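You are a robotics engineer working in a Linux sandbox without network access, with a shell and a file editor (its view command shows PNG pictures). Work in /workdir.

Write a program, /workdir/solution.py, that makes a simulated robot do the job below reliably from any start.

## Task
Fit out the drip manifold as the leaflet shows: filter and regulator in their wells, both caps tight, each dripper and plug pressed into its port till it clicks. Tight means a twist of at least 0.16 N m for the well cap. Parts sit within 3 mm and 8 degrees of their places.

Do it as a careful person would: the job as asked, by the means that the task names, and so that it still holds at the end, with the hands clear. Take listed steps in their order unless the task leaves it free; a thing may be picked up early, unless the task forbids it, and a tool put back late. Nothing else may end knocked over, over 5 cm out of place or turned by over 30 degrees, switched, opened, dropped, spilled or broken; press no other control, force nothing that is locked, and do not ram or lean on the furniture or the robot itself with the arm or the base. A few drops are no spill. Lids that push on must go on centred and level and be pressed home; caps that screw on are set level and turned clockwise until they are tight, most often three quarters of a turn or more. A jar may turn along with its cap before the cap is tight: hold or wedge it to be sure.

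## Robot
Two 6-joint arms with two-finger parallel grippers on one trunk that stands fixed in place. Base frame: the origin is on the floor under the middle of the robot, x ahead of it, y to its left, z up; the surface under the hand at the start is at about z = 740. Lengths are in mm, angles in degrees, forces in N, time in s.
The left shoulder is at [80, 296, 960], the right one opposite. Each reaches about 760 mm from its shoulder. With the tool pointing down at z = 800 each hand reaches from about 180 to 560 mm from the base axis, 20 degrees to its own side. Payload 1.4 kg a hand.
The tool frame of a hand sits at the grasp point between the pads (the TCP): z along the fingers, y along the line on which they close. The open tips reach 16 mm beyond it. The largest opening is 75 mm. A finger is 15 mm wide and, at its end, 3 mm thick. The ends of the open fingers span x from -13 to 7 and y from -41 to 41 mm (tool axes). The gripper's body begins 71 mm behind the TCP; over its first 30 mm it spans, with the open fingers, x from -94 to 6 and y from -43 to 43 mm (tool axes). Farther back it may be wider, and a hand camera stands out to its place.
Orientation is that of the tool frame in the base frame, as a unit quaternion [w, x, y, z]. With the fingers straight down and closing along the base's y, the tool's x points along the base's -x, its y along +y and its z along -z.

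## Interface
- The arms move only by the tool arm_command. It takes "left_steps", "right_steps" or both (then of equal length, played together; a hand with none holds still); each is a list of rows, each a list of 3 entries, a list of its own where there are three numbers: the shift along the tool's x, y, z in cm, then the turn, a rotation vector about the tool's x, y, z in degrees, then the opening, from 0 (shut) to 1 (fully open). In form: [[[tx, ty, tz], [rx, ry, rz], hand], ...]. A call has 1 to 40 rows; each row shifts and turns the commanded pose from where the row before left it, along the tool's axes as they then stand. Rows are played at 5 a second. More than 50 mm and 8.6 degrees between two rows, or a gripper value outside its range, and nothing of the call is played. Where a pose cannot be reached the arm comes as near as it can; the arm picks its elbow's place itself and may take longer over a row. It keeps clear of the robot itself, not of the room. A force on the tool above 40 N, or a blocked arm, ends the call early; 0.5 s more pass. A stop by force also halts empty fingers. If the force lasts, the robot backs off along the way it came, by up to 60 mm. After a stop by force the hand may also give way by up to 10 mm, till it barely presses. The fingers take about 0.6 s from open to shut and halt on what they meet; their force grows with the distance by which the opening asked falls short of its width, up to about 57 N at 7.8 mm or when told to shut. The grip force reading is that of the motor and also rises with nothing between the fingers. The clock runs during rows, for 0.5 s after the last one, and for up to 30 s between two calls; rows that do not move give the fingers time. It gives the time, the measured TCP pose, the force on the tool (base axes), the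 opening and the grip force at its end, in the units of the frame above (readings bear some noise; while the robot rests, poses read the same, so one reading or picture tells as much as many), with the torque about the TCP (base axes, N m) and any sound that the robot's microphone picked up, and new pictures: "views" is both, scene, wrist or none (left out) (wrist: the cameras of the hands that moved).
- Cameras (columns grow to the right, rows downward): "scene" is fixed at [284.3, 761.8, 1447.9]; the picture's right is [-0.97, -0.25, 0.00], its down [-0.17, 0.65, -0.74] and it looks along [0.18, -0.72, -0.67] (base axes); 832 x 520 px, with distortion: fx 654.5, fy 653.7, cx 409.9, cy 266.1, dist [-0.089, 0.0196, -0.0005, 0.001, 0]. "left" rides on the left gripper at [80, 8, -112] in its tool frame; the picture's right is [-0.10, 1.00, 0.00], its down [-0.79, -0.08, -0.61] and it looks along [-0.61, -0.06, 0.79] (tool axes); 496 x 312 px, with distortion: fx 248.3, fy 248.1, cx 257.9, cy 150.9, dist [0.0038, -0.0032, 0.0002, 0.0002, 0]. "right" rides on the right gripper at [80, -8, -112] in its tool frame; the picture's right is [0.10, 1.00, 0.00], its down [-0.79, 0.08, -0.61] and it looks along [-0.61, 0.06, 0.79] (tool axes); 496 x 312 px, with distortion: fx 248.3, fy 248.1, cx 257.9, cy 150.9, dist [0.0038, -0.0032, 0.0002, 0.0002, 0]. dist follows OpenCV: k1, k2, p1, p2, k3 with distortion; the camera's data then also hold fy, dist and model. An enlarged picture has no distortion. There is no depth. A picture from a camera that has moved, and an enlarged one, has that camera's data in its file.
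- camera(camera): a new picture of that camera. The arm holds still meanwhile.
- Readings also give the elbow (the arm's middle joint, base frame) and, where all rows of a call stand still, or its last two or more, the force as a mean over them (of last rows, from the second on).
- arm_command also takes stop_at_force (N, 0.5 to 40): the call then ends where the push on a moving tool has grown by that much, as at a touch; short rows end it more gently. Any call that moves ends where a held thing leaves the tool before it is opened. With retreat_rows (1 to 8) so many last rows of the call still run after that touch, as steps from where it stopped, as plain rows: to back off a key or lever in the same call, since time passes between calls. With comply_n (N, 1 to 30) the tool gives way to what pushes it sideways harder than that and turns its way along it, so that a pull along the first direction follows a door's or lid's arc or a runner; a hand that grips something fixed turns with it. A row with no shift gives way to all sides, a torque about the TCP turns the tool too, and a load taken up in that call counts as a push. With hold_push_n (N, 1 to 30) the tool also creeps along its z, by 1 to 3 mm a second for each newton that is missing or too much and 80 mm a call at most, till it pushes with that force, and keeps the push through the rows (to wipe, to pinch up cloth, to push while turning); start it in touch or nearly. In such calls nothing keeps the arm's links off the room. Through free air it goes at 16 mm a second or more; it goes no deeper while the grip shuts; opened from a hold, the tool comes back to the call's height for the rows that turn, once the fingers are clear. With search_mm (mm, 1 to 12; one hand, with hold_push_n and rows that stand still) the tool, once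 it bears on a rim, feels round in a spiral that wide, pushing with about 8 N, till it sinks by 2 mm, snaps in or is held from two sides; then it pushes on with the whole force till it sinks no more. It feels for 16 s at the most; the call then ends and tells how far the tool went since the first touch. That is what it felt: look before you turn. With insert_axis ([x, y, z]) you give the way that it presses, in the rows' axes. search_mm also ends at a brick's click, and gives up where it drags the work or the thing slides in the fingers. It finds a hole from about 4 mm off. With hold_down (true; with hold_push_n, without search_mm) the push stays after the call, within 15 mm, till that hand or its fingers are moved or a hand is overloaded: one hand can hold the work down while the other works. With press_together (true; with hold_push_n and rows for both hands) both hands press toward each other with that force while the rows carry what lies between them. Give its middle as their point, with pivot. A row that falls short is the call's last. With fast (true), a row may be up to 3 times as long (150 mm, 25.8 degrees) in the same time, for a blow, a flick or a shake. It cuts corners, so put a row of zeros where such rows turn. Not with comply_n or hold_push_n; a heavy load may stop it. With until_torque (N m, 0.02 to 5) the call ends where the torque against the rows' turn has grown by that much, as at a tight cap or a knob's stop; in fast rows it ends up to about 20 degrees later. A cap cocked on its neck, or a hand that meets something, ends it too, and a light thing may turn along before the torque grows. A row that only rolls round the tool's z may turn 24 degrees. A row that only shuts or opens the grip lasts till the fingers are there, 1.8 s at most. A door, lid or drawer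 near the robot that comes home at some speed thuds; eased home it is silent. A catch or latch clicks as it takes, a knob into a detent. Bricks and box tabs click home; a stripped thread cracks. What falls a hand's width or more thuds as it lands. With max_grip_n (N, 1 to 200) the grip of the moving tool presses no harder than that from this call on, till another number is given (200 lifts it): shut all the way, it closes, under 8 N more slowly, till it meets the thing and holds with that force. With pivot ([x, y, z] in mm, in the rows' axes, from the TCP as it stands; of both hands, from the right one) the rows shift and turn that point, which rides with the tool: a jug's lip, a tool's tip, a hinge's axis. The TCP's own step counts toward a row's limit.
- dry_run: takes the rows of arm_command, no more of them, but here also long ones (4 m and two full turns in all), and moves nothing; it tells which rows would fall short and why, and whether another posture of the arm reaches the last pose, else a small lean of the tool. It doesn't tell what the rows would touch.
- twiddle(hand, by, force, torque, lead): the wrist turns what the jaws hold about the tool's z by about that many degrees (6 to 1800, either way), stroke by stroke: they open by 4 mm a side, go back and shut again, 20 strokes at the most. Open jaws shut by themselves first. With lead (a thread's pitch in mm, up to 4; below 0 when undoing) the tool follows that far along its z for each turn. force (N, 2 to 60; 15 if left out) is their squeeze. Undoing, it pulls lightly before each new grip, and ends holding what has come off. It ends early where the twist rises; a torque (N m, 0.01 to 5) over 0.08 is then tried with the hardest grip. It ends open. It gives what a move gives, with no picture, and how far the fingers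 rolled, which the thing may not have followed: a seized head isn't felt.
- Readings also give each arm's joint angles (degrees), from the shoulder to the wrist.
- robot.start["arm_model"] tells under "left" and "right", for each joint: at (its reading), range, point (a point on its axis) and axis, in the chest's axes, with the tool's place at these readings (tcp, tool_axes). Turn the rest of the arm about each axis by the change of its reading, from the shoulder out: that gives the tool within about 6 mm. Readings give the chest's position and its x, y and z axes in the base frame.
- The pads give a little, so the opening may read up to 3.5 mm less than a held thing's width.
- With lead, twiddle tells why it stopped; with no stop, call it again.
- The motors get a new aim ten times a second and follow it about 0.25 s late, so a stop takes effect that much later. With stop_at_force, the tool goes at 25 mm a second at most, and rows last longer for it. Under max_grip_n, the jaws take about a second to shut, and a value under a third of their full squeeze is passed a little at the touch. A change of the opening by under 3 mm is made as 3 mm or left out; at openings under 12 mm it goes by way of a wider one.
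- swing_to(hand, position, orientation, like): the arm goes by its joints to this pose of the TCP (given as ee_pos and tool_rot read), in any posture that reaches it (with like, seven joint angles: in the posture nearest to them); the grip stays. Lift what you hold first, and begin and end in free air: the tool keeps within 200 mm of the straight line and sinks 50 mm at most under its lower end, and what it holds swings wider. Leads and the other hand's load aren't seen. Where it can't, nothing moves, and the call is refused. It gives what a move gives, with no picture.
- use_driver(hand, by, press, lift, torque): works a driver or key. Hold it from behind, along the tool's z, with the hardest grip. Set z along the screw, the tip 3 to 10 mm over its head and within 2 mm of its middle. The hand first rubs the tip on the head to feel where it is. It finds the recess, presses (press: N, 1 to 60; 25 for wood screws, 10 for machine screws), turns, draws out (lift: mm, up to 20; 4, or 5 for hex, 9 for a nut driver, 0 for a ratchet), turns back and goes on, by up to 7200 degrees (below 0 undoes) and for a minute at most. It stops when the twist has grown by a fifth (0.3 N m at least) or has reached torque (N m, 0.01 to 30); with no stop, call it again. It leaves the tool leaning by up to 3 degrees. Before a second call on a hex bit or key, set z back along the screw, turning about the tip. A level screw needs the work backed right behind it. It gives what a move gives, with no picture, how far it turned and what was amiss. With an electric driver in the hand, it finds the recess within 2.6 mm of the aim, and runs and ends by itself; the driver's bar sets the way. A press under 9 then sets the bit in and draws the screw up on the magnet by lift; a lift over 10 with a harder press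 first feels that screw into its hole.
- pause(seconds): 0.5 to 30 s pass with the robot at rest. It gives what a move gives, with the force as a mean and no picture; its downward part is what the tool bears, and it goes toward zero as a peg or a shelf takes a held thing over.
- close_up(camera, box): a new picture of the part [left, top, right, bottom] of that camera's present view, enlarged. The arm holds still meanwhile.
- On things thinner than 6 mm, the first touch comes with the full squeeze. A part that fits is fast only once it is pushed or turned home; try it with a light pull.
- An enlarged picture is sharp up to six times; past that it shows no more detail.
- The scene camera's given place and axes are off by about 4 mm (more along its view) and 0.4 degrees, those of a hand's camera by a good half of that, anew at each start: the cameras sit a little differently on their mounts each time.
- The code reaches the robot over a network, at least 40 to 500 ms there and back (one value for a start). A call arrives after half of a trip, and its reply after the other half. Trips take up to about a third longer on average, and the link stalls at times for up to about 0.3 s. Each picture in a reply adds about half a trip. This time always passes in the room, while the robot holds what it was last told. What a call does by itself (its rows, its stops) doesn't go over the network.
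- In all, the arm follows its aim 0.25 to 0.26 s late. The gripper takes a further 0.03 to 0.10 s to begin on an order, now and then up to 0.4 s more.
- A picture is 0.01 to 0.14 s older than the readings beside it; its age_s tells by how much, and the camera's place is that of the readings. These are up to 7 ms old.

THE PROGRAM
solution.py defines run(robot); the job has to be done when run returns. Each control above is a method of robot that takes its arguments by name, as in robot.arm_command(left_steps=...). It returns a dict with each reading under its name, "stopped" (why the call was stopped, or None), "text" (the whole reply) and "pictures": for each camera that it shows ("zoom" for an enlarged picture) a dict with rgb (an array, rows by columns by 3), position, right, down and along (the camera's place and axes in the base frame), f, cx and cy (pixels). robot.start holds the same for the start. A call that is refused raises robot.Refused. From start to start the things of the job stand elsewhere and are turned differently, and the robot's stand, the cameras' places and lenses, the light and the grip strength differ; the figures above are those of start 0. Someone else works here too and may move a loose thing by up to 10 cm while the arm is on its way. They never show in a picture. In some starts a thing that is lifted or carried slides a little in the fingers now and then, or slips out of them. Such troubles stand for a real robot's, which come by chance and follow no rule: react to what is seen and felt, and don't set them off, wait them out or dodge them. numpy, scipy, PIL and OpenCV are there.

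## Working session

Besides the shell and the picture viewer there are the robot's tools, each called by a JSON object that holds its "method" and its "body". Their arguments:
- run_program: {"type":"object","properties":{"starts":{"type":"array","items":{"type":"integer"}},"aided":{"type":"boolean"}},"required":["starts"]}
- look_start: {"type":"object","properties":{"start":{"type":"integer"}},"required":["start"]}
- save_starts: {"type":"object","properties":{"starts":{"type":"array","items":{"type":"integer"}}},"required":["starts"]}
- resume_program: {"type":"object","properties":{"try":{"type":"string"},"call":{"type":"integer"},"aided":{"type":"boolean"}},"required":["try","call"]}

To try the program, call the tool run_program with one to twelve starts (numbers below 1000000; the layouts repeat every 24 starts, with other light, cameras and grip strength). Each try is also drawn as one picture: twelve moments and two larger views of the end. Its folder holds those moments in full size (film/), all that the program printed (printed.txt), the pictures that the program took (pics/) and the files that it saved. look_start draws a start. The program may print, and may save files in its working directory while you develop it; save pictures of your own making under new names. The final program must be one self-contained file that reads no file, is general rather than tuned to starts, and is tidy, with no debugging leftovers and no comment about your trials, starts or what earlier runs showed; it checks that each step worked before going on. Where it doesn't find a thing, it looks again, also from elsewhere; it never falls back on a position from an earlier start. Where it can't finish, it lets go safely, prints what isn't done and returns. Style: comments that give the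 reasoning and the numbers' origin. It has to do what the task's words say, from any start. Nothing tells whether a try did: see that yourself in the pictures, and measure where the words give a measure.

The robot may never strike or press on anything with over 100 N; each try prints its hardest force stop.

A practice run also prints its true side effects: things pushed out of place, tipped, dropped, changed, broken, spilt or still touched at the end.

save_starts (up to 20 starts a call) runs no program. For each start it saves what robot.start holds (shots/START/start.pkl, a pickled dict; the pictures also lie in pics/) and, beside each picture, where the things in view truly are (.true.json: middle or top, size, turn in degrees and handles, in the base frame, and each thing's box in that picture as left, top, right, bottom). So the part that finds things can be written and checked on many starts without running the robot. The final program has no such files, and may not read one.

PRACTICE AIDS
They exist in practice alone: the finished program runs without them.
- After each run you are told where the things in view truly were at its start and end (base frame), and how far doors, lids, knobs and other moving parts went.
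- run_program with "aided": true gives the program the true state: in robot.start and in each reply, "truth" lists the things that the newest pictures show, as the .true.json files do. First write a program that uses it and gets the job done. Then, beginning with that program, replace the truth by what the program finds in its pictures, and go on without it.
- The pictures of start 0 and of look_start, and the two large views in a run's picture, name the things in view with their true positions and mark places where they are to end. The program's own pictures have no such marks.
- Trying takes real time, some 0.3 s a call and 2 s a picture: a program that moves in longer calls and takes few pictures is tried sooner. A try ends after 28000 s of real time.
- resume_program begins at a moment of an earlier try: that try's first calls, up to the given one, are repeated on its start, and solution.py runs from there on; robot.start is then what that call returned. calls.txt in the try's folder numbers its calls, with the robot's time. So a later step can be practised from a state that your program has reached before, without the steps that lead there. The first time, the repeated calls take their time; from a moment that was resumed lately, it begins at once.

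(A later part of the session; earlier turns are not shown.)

View /workdir/v/a.jpg

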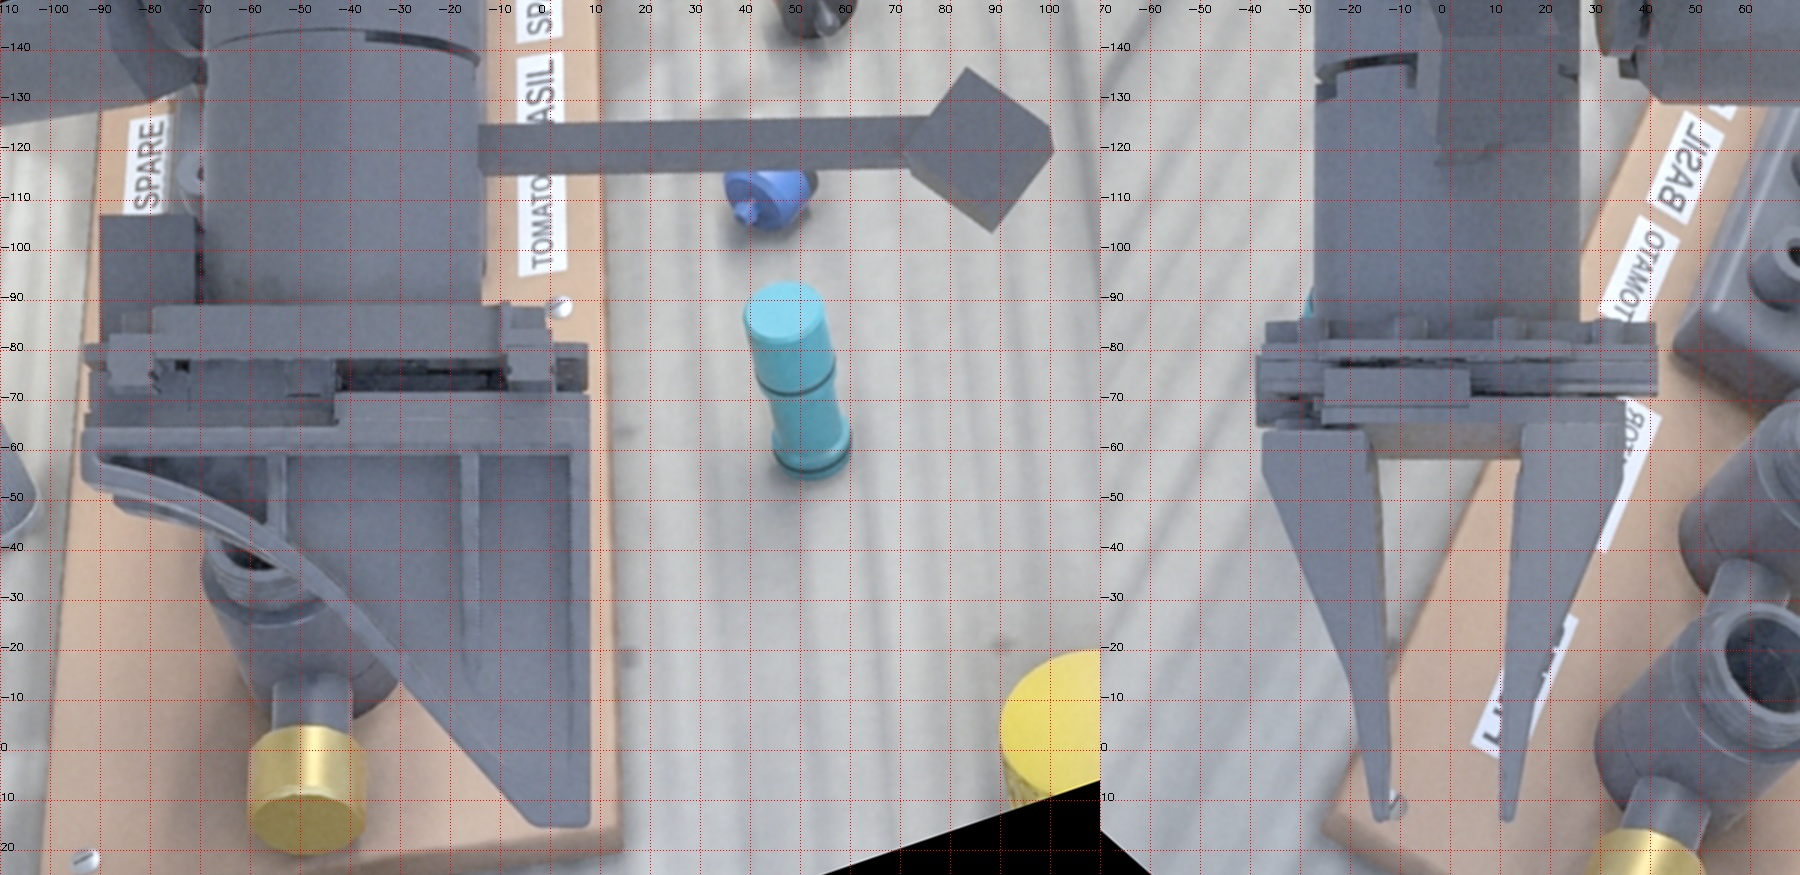

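```bash
cd /workdir && wc -l src/*.py dev/*.py && cat src/10_geometry.py src/20_solids.py
```

```text
    89 src/10_geometry.py
   193 src/20_solids.py
   116 src/30_things.py
   181 src/40_vision.py
    86 src/45_finding.py
   103 src/50_kinematics.py
   182 src/55_arm.py
    80 src/60_workplace.py
   205 src/65_eyes.py
    67 src/70_plan.py
     5 dev/build.py
    33 dev/bundle.py
    27 dev/c1.py
    44 dev/common.py
    19 dev/e1.py
    23 dev/e2.py
    31 dev/e3.py
    50 dev/e4.py
    10 dev/ed.py
    42 dev/g1.py
    53 dev/g2.py
    45 dev/g3.py
    21 dev/g4.py
    15 dev/g5.py
    24 dev/g6.py
    33 dev/g7.py
    39 dev/g8.py
    40 dev/g9.py
    17 dev/k1.py
    23 dev/lay.py
    97 dev/lib0.py
    10 dev/mont.py
    67 dev/probe.py
    22 dev/t1.py
    20 dev/t2.py
    18 dev/t3.py
     9 dev/t4.py
    15 dev/t5.py
    12 dev/t6.py
    12 dev/x0.py
    20 dev/x1.py
    14 dev/x2.py
    21 dev/x3.py
    26 dev/x4.py
    48 dev/x5.py
    27 dev/x5lib.py
  2334 total
from collections import namedtuple
from functools import lru_cache

import cv2
import numpy as np
from scipy.optimize import least_squares
from scipy.spatial import ConvexHull
from scipy.spatial.transform import Rotation


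# --------------------------------------------------------------------------------------
# Geometry. Poses are 4 x 4 matrices, lengths mm, angles degrees.
# --------------------------------------------------------------------------------------

UP = np.array([0.0, 0.0, 1.0])


def rot(x=0.0, y=0.0, z=0.0):
    """Rotation matrix of a rotation vector."""
    return cv2.Rodrigues(np.radians([x, y, z]))[0]


def rotvec(matrix):
    return np.degrees(Rotation.from_matrix(matrix[:3, :3]).as_rotvec())


def pose(position=(0, 0, 0), rotation=np.eye(3)):
    out = np.eye(4)
    out[:3, :3], out[:3, 3] = rotation, position
    return out


def inv(frame):
    return pose(-frame[:3, :3].T @ frame[:3, 3], frame[:3, :3].T)


def apply(frame, points):
    return np.asarray(points, float) @ frame[:3, :3].T + frame[:3, 3]


def about(point, rotation):
    """The motion that turns about a point."""
    return pose(point - rotation @ point, rotation)


def raised(frame, height):
    return pose(height * UP) @ frame


def norm(vectors):
    return np.linalg.norm(vectors, axis=-1)


def unit(vectors):
    return vectors / np.maximum(norm(vectors), 1e-9)[..., None]


def heading(vector):
    return np.degrees(np.arctan2(vector[1], vector[0]))


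def angle(a, b):
    return np.degrees(np.arccos(np.clip(unit(a) @ unit(b), -1, 1)))


def align(a, b):
    """The smallest rotation that takes direction a to direction b."""
    axis = np.cross(a, b)
    if norm(axis) < 1e-9:
        axis = np.cross(a, [0.6, 0.8, 0.0])
    return rot(*(unit(axis) * angle(a, b)))


def blend(a, b, share):
    """The pose that share of the straight way from a to b."""
    turn = rotvec(b[:3, :3] @ a[:3, :3].T)
    return pose(a[:3, 3] + share * (b[:3, 3] - a[:3, 3]), rot(*(share * turn)) @ a[:3, :3])


def cube(middle, half):
    """The corners of a box."""
    return middle + (2 * np.indices((2, 2, 2)).reshape(3, -1).T - 1) * half


def pointing(yaw, lean):
    """A tool's rotation: fingers down, then leant toward a heading with the camera on the low side."""
    return rot(z=yaw) @ rot(y=180 - lean)


# --------------------------------------------------------------------------------------
# Solids. Each can be hit by rays (to draw it and to tell what it hides) and can list
# points on the edges that it shows to an eye.
# --------------------------------------------------------------------------------------

class Lathe:
    """A solid of revolution about z. The profile runs from the foot's middle round the
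    outside to the top's middle as (radius, height, paint of the band that ends there)."""

    def __init__(self, profile, place=np.eye(4)):
        self.place = place
        self.r, self.z = np.array([p[:2] for p in profile], float).T
        self.paint = np.array([p[2] for p in profile[1:]])

    def hit(self, eye, rays):
        """Distance along each ray to the surface (inf for a miss), and the paint there."""
        r0, z0, dr, dz = self.r[:-1], self.z[:-1], np.diff(self.r), np.diff(self.z)
        flat = dz == 0
        slope = dr / np.where(flat, 1, dz)
        at_eye, rise = r0 + slope * (eye[2] - z0), rays[:, 2:] + 1e-12
        across, toward = (rays[:, :2] ** 2).sum(1)[:, None], (rays[:, :2] @ eye[:2])[:, None]
        a, b = across - (slope * rise) ** 2, toward - at_eye * slope * rise
        c = eye[:2] @ eye[:2] - at_eye ** 2
        best = np.full(a.shape, np.inf)
        with np.errstate(invalid="ignore", divide="ignore"):
            root = np.sqrt(b * b - a * c)
            for sign in (1, -1):
                t = np.where(flat, (z0 - eye[2]) / rise, (sign * root - b) / a)
                radius = np.sqrt(eye[:2] @ eye[:2] + 2 * t * toward + t * t * across)
                along = np.where(flat, (radius - r0) / dr, (eye[2] + t * rise - z0) / dz)
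                best = np.where((along >= 0) & (along <= 1) & (t > 0) & (t < best), t, best)
        return best.min(1), self.paint[best.argmin(1)]

    def edges(self, eye, gap):
        """Points and tangents, a gap apart, on the rims and the outline."""
        points, tangents = [], []
        for r, z in zip(self.r[1:-1], self.z[1:-1]):
            turn = np.linspace(0, 2 * np.pi, max(6, int(2 * np.pi * r / gap)), endpoint=False)
            cos, sin = np.cos(turn), np.sin(turn)
            points.append(np.c_[r * cos, r * sin, np.full(len(turn), z)])
            tangents.append(np.c_[-sin, cos, 0 * turn])
        for r0, z0, dr, dz in zip(self.r, self.z, np.diff(self.r), np.diff(self.z)):
            cos = (r0 + dr / dz * (eye[2] - z0)) / max(norm(eye[:2]), 1e-6) if dz else 2
            count = int(round(abs(dz) / gap))
            if abs(cos) < 1 and count:
                share = (np.arange(count)[:, None] + 0.5) / count
                for side in (1, -1):
                    out = rot(z=heading(eye) + side * np.degrees(np.arccos(cos)))[:, 0]
                    points.append((r0 + share * dr) * out + (z0 + share * dz) * UP)
                    tangents.append(np.tile(unit(dr * out + dz * UP), (count, 1)))
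        return np.vstack(points), np.vstack(tangents)

    def bounds(self):
        """Middle and half sizes of the box round it."""
        return (UP * (self.z.min() + self.z.max()) / 2,
                np.array([self.r.max(), self.r.max(), np.ptp(self.z) / 2]))

    def distance(self, points):
        """Distance to the cylinder round it, below zero inside."""
        middle, half = self.bounds()
        return box_distance(np.c_[norm(points[:, :2]), points[:, 2] - middle[2]], half[1:])


class Slab:
    """A box between two corners, its edges rounded by a radius."""

    def __init__(self, low, high, paint, rounding=0.0):
        self.place = pose(np.add(low, high) / 2)
        self.half, self.paint, self.rounding = np.subtract(high, low) / 2, paint, rounding

    def _cross(self, eye, rays, half):
        ends = (np.array([-half, half])[:, None] - eye) / (rays + 1e-12)
        near, far = ends.min(0).max(1), ends.max(0).min(1)
        return np.where((near <= far) & (near > 0), near, np.inf)

    def hit(self, eye, rays):
        return self._cross(eye, rays, self.half - 0.3 * self.rounding), np.full(len(rays), self.paint)

    def edges(self, eye, gap):
        core, points, tangents = self.half - self.rounding, [], []
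        for axis in range(3):
            count = int(round(core[axis] / gap))
            for signs in ((1, 1), (1, -1), (-1, 1), (-1, -1)):
                line = np.tile(np.insert(np.array(signs, float), axis, 0), (count, 1))
                line[:, axis] = (2 * np.arange(count) + 1) / max(count, 1) - 1
                points.append(line * core)
                tangents.append(np.tile(np.eye(3)[axis], (count, 1)))
        points, tangents = np.vstack(points), np.vstack(tangents)
        if not self.rounding:
            return points, tangents
        # A rounded edge shows only as outline: where it bulges away from both of its faces.
        out = unit(np.cross(tangents, points - eye))
        out *= np.sign((out * points).sum(1))[:, None]
        shown = (out * points >= -1e-9).all(1)
        return (points + self.rounding * out)[shown], tangents[shown]

    def bounds(self):
        return np.zeros(3), self.half

    def distance(self, points):
        return box_distance(points, self.half)


class Hull:
    """The convex solid round some corners."""

    def __init__(self, corners, paint):
        self.place, self.paint, self.hull = np.eye(4), paint, ConvexHull(corners)
        self.normals, self.offsets = self.hull.equations[:, :3], self.hull.equations[:, 3]

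    def hit(self, eye, rays):
        slope = rays @ self.normals.T + 1e-12
        t = -(self.normals @ eye + self.offsets) / slope
        near, far = np.where(slope < 0, t, 0).max(1), np.where(slope > 0, t, np.inf).min(1)
        return np.where(near <= far, near, np.inf), np.full(len(rays), self.paint)

    def edges(self, eye, gap):
        """The outline: where a face turned to the eye meets one turned away."""
        facing = self.normals @ eye + self.offsets > 0
        points, tangents = [np.zeros((0, 3))], [np.zeros((0, 3))]
        for face, corner in np.argwhere(facing[:, None] & ~facing[self.hull.neighbors]):
            a, b = self.hull.points[np.delete(self.hull.simplices[face], corner)]
            count = max(1, int(norm(b - a) / gap))
            points.append(a + (np.arange(count)[:, None] + 0.5) / count * (b - a))
            tangents.append(np.tile(unit(b - a), (count, 1)))
        return np.vstack(points), np.vstack(tangents)

    def bounds(self):
        low, high = self.hull.min_bound, self.hull.max_bound
        return (low + high) / 2, (high - low) / 2

    def distance(self, points):
        return (points @ self.normals.T + self.offsets).max(1)


def box_distance(points, half):
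    beyond = np.abs(points) - half
    return norm(np.maximum(beyond, 0)) + np.minimum(beyond.max(1), 0)


class Body:
    """Solids at their poses in a common frame."""

    def __init__(self, solids=(), place=np.eye(4)):
        self.pieces = [(solid, place @ solid.place) for solid in solids]

    def __add__(self, other):
        both = Body()
        both.pieces = self.pieces + other.pieces
        return both

    def moved(self, motion):
        there = Body()
        there.pieces = [(solid, motion @ place) for solid, place in self.pieces]
        return there

    def hit(self, eye, rays):
        depth, paint = np.full(len(rays), np.inf), np.full(len(rays), -1)
        for solid, place in self.pieces:
            middle, half = solid.bounds()
            to_middle = apply(place, middle) - eye
            near = np.flatnonzero(to_middle @ to_middle - (rays @ to_middle) ** 2 < half @ half)
            if len(near):
                t, colour = solid.hit(apply(inv(place), eye), rays[near] @ place[:3, :3])
                nearer = t < depth[near]
                depth[near[nearer]], paint[near[nearer]] = t[nearer], colour[nearer]
        return depth, paint

    def hides(self, eye, points):
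        return self.hit(eye, unit(points - eye))[0] < norm(points - eye) - 0.3

    def edges(self, eye, gap):
        """The edge points that the body itself doesn't hide, with their tangents."""
        points, tangents = [], []
        for solid, place in self.pieces:
            p, t = solid.edges(apply(inv(place), eye), gap)
            points.append(apply(place, p))
            tangents.append(t @ place[:3, :3].T)
        points, tangents = np.vstack(points), np.vstack(tangents)
        shown = ~self.hides(eye, points)
        return points[shown], tangents[shown]

    def distance(self, points, up_to):
        """Each point's distance from the body, where it is less than its own limit."""
        least = np.ones(len(points)) * up_to
        for solid, place in self.pieces:
            middle, half = solid.bounds()
            beyond = abs(points - apply(place, middle)) - abs(place[:3, :3]) @ half
            near = np.flatnonzero((beyond[:, 2] < least) & (beyond[:, 1] < least) & (beyond[:, 0] < least))
            least[near] = np.minimum(least[near], solid.distance(apply(inv(place), points[near])))
        return least
```

```bash
cd /workdir && cat src/30_things.py src/40_vision.py
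```

```text
# --------------------------------------------------------------------------------------
# The things of the job. Their sizes are measured from enlarged pictures.
# --------------------------------------------------------------------------------------

# A colour is taken relative to the bench's, which cancels the light and the camera's cast,
# as (log of brightness, red - green, green - blue), the last two as shares of the sum.
# Each paint has a mean and a spread; brightness spreads widely because of shading.
BENCH, BOARD, LABEL, BLOCK, DARK, SIDE, BLACK, WHITE, MESH, TEAL, YELLOW, RED, GREEN, BLUE = range(14)
PAINT_MEAN, PAINT_SPREAD = np.array([
    [(0.00, 0.000, 0.000), (0.30, 0.010, 0.012)],
    [(-0.20, 0.086, 0.050), (0.35, 0.016, 0.016)],
    [(0.33, -0.003, -0.026), (0.25, 0.012, 0.012)],
    [(0.10, 0.039, 0.052), (0.35, 0.012, 0.014)],
    [(-0.70, -0.022, -0.055), (0.30, 0.016, 0.020)],
    [(-1.00, -0.018, -0.050), (0.35, 0.020, 0.024)],
    [(-1.50, -0.012, -0.035), (0.50, 0.025, 0.030)],
    [(0.25, -0.010, -0.032), (0.35, 0.010, 0.011)],
    [(-0.45, -0.020, -0.050), (0.40, 0.014, 0.016)],
    [(-0.35, -0.210, -0.075), (0.45, 0.050, 0.025)],
    [(-0.05, 0.067, 0.250), (0.45, 0.025, 0.055)],
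    [(-0.45, 0.270, 0.000), (0.45, 0.075, 0.025)],
    [(-0.45, -0.200, 0.138), (0.45, 0.060, 0.045)],
    [(-0.35, -0.087, -0.230), (0.45, 0.028, 0.055)]], np.float32).transpose(1, 0, 2)
# Paints that differ only in brightness can't be told apart by colour and stand in for each other.
ALIKE = np.array([BENCH, BOARD, WHITE, BLOCK, DARK, DARK, DARK, WHITE, DARK, TEAL, YELLOW, RED, GREEN, BLUE, BENCH])

BENCH_Z = 740.0


class Kind:
    """A kind of part. Its frame has the origin at its foot and z up when it is fitted.
    The fingers take it across its axis at one height, its neck."""

    def __init__(self, name, count, paint, profile, neck, tilts):
        self.name, self.count, self.paint, self.solid, self.neck = name, count, paint, Lathe(profile), neck
        self.radius, self.height = self.solid.r.max(), self.solid.z.max()
        self.middle = UP * self.height / 2
        self.tilts = tilts          # of its axis from upright, in the ways it can rest

    def at(self, place):
        return Body([self.solid], place)

    def resting(self, spot, yaw, tilt):
        """Its pose on a level surface, with its middle over a spot of that surface."""
        sin, cos = np.sin(np.radians(tilt)), np.cos(np.radians(tilt))
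        height = (self.solid.r * sin - (self.solid.z - self.height / 2) * cos).max()
        return pose(spot + height * UP, rot(z=yaw) @ rot(y=tilt)) @ pose(-self.middle)


def painted(paint, *corners):
    return [(radius, height, paint) for radius, height in corners]


BARB = (0, 0), (2, 0), (3.2, 2.2), (3.2, 4), (2.6, 4.7), (2.6, 10)


def dripper(colour, paint):
    profile = (painted(BLACK, *BARB, (11, 10), (11, 14))
               + painted(paint, (11, 23), (9, 25), (2.5, 25), (2.5, 27.6), (3.1, 28), (2, 31), (0, 31)))
    return Kind(colour + " dripper", 2, paint, profile, 19, (90, 49, 134))


RED_DRIPPER, GREEN_DRIPPER, BLUE_DRIPPER = dripper("red", RED), dripper("green", GREEN), dripper("blue", BLUE)
PLUG = Kind("plug", 2, WHITE, painted(WHITE, *BARB, (9.25, 10), (9.25, 23.8), (8, 25), (0, 25)), 19, (90, 54, 180))
FILTER = Kind("filter", 1, WHITE,
              painted(WHITE, (0, 0), (11.9, 0), (11.9, 4.5), (11.5, 4.5)) + painted(MESH, (11.5, 40))
              + painted(WHITE, (11.9, 40), (11.9, 53.8), (11.2, 54.7), (0, 54.7)), 51, (0, 90, 180))
REGULATOR = Kind("regulator", 1, TEAL,
                 painted(TEAL, (0, 0), (10, 0), (10, 3)) + painted(BLACK, (10, 5))
                 + painted(TEAL, (8.4, 8), (8.4, 26.5), (10, 30.2), (10, 32.2)) + painted(BLACK, (10, 34.2))
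                 + painted(TEAL, (10, 53.7), (9, 54.7), (0, 54.7)), 51, (0, 90, 180))
CAP = Kind("cap", 2, YELLOW, painted(YELLOW, (0, 28), (18, 28), (18, 0), (21.1, 0), (21.1, 29.1), (20.7, 30.3), (0, 32)),
           20, (0, 90, 180))

# The manifold's frame lies on the bench under the middle of its board, with y toward the inlet.
BOARD_TOP, BODY_TOP, PORT_TOP, SHOULDER_TOP, WELL_TOP = 12.0, 35.8, 49.4, 53.2, 65.3
FILTER_WELL, REGULATOR_WELL = (0, 118), (0, 45)
NEAR_PORTS, FAR_PORTS = ([(x, -20 - 44 * i) for i in range(4)] for x in (-26, 26))


def manifold_solids():
    def label(x, y, length):
        return Slab((x - 6.6, y - length / 2, BOARD_TOP - 1.5), (x + 6.6, y + length / 2, BOARD_TOP + 0.1), LABEL)

    solids = [Slab((-71.7, -179.5, -1), (71.7, 179.5, BOARD_TOP), BOARD, 1.5),
              Slab((-41.3, -173.3, BOARD_TOP - 2), (41.3, 1.3, BODY_TOP), DARK, 4)]
    for x, y in NEAR_PORTS + FAR_PORTS:
        port = (painted(SIDE, (0, BODY_TOP), (8.85, BODY_TOP), (8.85, PORT_TOP))
                + painted(DARK, (4, PORT_TOP), (3.4, PORT_TOP - 1)) + painted(BLACK, (3.4, 37), (0, 37)))
        solids += [Lathe(port, pose((x, y, 0))), label(56 * np.sign(x), y, 38.1)]
    for (x, y), bore in ((FILTER_WELL, 12.65), (REGULATOR_WELL, 10.65)):
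        well = (painted(SIDE, (0, BOARD_TOP), (20.9, BOARD_TOP), (20.9, SHOULDER_TOP))
                + [(16.5, SHOULDER_TOP, DARK), (16.5, WELL_TOP, SIDE), (bore, WELL_TOP, DARK)]
                + painted(BLACK, (bore, 25), (0, 25)))
        solids += [Lathe(well, pose((x, y, 0))), label(-42, y, 50.1)]
    return solids


MANIFOLD = manifold_solids()
# The feed pipe and its brass inlet are known less exactly, so they are not used for measuring.
PIPE = [Lathe(painted(paint, (0, start), (radius, start), (radius, end), (0, end)), pose((0, 0, 26), rot(x=-90)))
        for paint, radius, start, end in ((DARK, 10, 0, 158), (YELLOW, 15, 158, 176))]
BLOCK_TOP = 18.0
DRIPPER_BLOCK = [Slab((-88, -44, 0), (88, 44, BLOCK_TOP), BLOCK)]


def on_card(across, up, depth, paint):
    return Hull([rot(y=30) @ (x, y, z) + UP for x in (-depth, 2) for y in across for z in up], paint)


# The leaflet is an A3 card that leans back by 30 degrees on a flat foot; its frame is at its lower edge.
LEAFLET = [on_card((-210, 210), (0, 297), 0, LABEL), Slab((2, -210, 0), (175, 210, 1), LABEL)]
LEAFLET_PICTURES = [on_card((85, 185), (200, 240), 0.2, BOARD), on_card((-50, 50), (35, 70), 0.2, BOARD),
                    on_card((-195, -75), (20, 68), 0.2, BOARD), on_card((-185, -135), (29, 59), 0.4, DARK)]


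# --------------------------------------------------------------------------------------
# Vision: a model is laid on a picture first by its colours, then exactly by its edges.
# --------------------------------------------------------------------------------------

def camera_pose(picture):
    u, _, v = np.linalg.svd(np.c_[picture["right"], picture["down"], picture["along"]])
    return pose(picture["position"], u @ v)


def colour_features(rgb):
    total = rgb.sum(-1) + 0.15      # the constant keeps the grain in black from reading as colour
    return np.stack([np.log(total / 3), (rgb[..., 0] - rgb[..., 1]) / total,
                     (rgb[..., 1] - rgb[..., 2]) / total], -1)


class View:
    """A picture without distortion, the pose of its camera and what stands in front of it."""

    def __init__(self, picture, place, bench_colour, cover=Body()):
        self.rgb = cv2.GaussianBlur((picture["rgb"] / bench_colour).astype(np.float32), (0, 0), 0.7)
        self.f, self.centre = picture["f"], np.array([picture["cx"], picture["cy"]])
        self.size = np.array(self.rgb.shape[1::-1])
        self.place, self.cover, self._chances = place, cover, None

    @property
    def eye(self):
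        return self.place[:3, 3]

    @property
    def chances(self):
        """For each pixel, the chance of each paint."""
        if self._chances is None:
            off = (colour_features(self.rgb)[:, :, None] - PAINT_MEAN) / PAINT_SPREAD
            like = (1 + (off * off).sum(-1) / 8) ** -5.5
            for group in (ALIKE[:-1] == DARK, ALIKE[:-1] == WHITE):
                like[..., group] = like[..., group].max(-1, keepdims=True)
            total = like[..., np.unique(ALIKE)].sum(-1, keepdims=True)
            self._chances = like / (total + 2e-3)       # the constant is "none of them"
        return self._chances

    def project(self, points):
        local = apply(inv(self.place), points)
        return self.centre + self.f * local[..., :2] / np.maximum(local[..., 2:], 1.0)

    def rays(self, pixels):
        return unit(np.c_[(pixels - self.centre) / self.f, np.ones(len(pixels))]) @ self.place[:3, :3].T

    def scale(self, point):
        """Pixels to the millimetre at a point."""
        return self.f / np.maximum(apply(inv(self.place), point)[..., 2], 1.0)

    def shows(self, points, margin=3):
        pixels = self.project(points)
        inside = ((pixels > margin) & (pixels < self.size - 1 - margin)).all(1)
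        return inside & ~self.cover.hides(np.zeros(3), apply(inv(self.place), points))

    def grid(self, stride):
        u, v = np.meshgrid(np.arange(0, self.size[0], stride), np.arange(0, self.size[1], stride))
        return np.c_[u.ravel(), v.ravel()], u.shape

    def sample(self, image, pixels):
        return cv2.remap(image, pixels.astype(np.float32), None, cv2.INTER_LINEAR,
                         borderMode=cv2.BORDER_REPLICATE)


class Freedom:
    """How far a body may be from where it is thought to be: spreads along the base's axes
    and about them through a pivot. A fit's unknowns are multiples of these."""

    def __init__(self, pivot, shift, turn):
        self.pivot, self.spread = np.array(pivot), np.r_[np.ones(3) * shift, np.ones(3) * turn]

    def motion(self, amounts):
        step = amounts * self.spread
        return pose(step[:3]) @ about(self.pivot, rot(*step[3:]))


def fit_colours(view, body, freedom, others=Body()):
    """The motion that best lays a large body's paints on the picture: a seeded random search
    that narrows round its best draws."""
    pixels, shape = view.grid(view.size[0] // 120)
    rays = view.rays(pixels)
    depth, paint = body.hit(view.eye, rays)
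    on = np.isfinite(depth)
    # A band of bench round the outline keeps the body from shrinking into a patch of its colour.
    near = cv2.erode(np.where(on, depth, 1e6).reshape(shape).astype(np.float32), np.ones((5, 5))).ravel()
    depth, paint = np.where(on, depth, near), np.where(on, paint, BENCH)
    covered = np.isfinite(view.cover.hit(np.zeros(3), rays @ view.place[:3, :3])[0])
    use = np.flatnonzero((depth < 1e5) & ~covered & (others.hit(view.eye, rays)[0] > depth))
    if len(use) < 30:
        return np.eye(4)
    random = np.random.default_rng(0)
    use = random.permutation(use)[:700]
    points, paint = view.eye + depth[use, None] * rays[use], paint[use]
    covered = cv2.resize(covered.reshape(shape).astype(np.uint8), tuple(view.size)) > 0
    gains = np.pad(np.where(covered[..., None], 0.5, view.chances), ((1, 1), (1, 1), (0, 0)), constant_values=0.5)
    mean, scatter = np.zeros(6), np.eye(6)
    for blur in np.geomspace(6, 1, 12):
        soft = cv2.blur(gains, (2 * int(blur) + 1,) * 2)
        draws = random.multivariate_normal(mean, scatter, 300)
        at = view.project(np.array([apply(freedom.motion(draw), points) for draw in draws]))
        at = np.clip(at + 1.5, 0, view.size + 1).astype(int)
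        score = soft[at[..., 1], at[..., 0], paint].mean(1) - 0.002 * (draws ** 2).sum(1)
        best = draws[np.argsort(-score)[:30]]
        mean, scatter = best.mean(0), (best - mean).T @ (best - mean) / len(best)
    return freedom.motion(mean)


def edge_model(view, body, others, gap):
    """The body's edge points that the picture shows, their tangents, and the change of colour
    to be expected across each (zero where the same paint lies on both sides)."""
    points, tangents = body.edges(view.eye, gap)
    shown = view.shows(points) & ~others.hides(view.eye, points)
    points, tangents = points[shown], tangents[shown]
    pixels, normals = edge_normals(view, points, tangents)
    whole = body + others + view.cover.moved(view.place)
    ahead, behind = (np.maximum(whole.hit(view.eye, view.rays(pixels + side * normals))[1], BENCH)
                     for side in (1.5, -1.5))
    return points, tangents, (PAINT_MEAN[ahead] - PAINT_MEAN[behind]) * EDGE_WEIGHTS


# Shading changes brightness but not hue, so a step in hue counts for more.
EDGE_WEIGHTS = np.array([1.0, 7.0, 7.0], np.float32)


def edge_normals(view, points, tangents):
    pixels = view.project(points)
    along = unit(view.project(points + 0.05 * tangents) - pixels)
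    return pixels, np.c_[-along[:, 1], along[:, 0]]


def find_edges(view, pixels, normals, change, reach):
    """How far along each normal the picture has the expected edge, and how clear it is (0 to 1)."""
    steps, rows = np.arange(-np.ceil(reach) - 2.5, np.ceil(reach) + 2.6, 0.5), np.arange(len(pixels))
    line, along = pixels[:, None] + steps[:, None] * normals[:, None], normals[:, None, ::-1] * [1, -1]
    rgb = np.mean([view.sample(view.rgb, line + aside * along) for aside in (-1.5, 0, 1.5)], axis=0)
    features = colour_features(rgb) * EDGE_WEIGHTS
    seen = features[:, 6:] - features[:, :-6]
    known = norm(change)[:, None] > 0
    agree = (unit(seen) * unit(change)[:, None]).sum(-1)
    clear = np.where(known, norm(seen) * np.maximum(agree, 0) ** 2, 0.6 * norm(seen))
    clear = clear / (clear + np.maximum(0.12, 0.3 * norm(change))[:, None])
    # The edge itself lies where the plain colour changes fastest.
    slope = norm(rgb[:, 2:] - rgb[:, :-2])
    before, here, after = slope[:, 1:-3], slope[:, 2:-2], slope[:, 3:-1]
    steps = steps[3:-3]
    clear = clear * ((here >= before) & (here > after))
    best = (clear * np.exp(-0.7 * (steps / reach) ** 2)).argmax(1)
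    bend = np.minimum((before - 2 * here + after)[rows, best], -1e-9)
    return steps[best] + np.clip(0.25 * (before - after)[rows, best] / bend, -0.3, 0.3), clear[rows, best]


def fit_edges(views, body, freedom, others=Body(), reach=2.0, gap=1.5, start=np.eye(4)):
    """Move a body till its edges lie on those of the pictures, seeking them up to `reach` mm
    off. Gives the motion and the share of its edges between two paints that were found."""
    amounts = np.r_[apply(start, freedom.pivot) - freedom.pivot, rotvec(start)] / freedom.spread
    bodies, found, expected = body if isinstance(body, list) else [body] * len(views), 0, 0
    for step, share in enumerate((1, 1, 0.7, 0.5, 0.35, 0.25, 0.15, 0.15)):
        motion = freedom.motion(amounts)
        if step in (0, 3, 6):
            models = [edge_model(view, each.moved(motion), others, gap) for view, each in zip(views, bodies)]
            back = inv(motion)
        matrix, pull, found, expected = np.eye(6), -amounts, 0, 0
        for view, (points, tangents, change) in zip(views, models):
            if len(points) < 5:
                continue
            points, tangents = apply(motion @ back, points), tangents @ (motion @ back)[:3, :3].T
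            pixels, normals = edge_normals(view, points, tangents)
            scale = np.median(view.scale(points))
            span = max(2.0, share * reach * scale)
            off, clear = find_edges(view, pixels, normals, change, span)
            rest = apply(inv(motion), points)
            slopes = np.stack([((view.project(apply(freedom.motion(amounts + 1e-3 * e), rest)) - pixels)
                                * normals).sum(1) / 1e-3 for e in np.eye(6)], 1)
            weight = clear ** 2 / (1 + (off / (0.4 * span)) ** 2) ** 2
            matrix, pull = matrix + slopes.T @ (weight[:, None] * slopes), pull + slopes.T @ (weight * off)
            strong = norm(change) > 0.3
            found += (strong & (clear > 0.3) & (abs(off) < max(1.0, 0.35 * scale))).sum()
            expected += strong.sum()
        amounts = amounts + np.linalg.solve(matrix, pull)
    return freedom.motion(amounts), found / (expected + 10)
```

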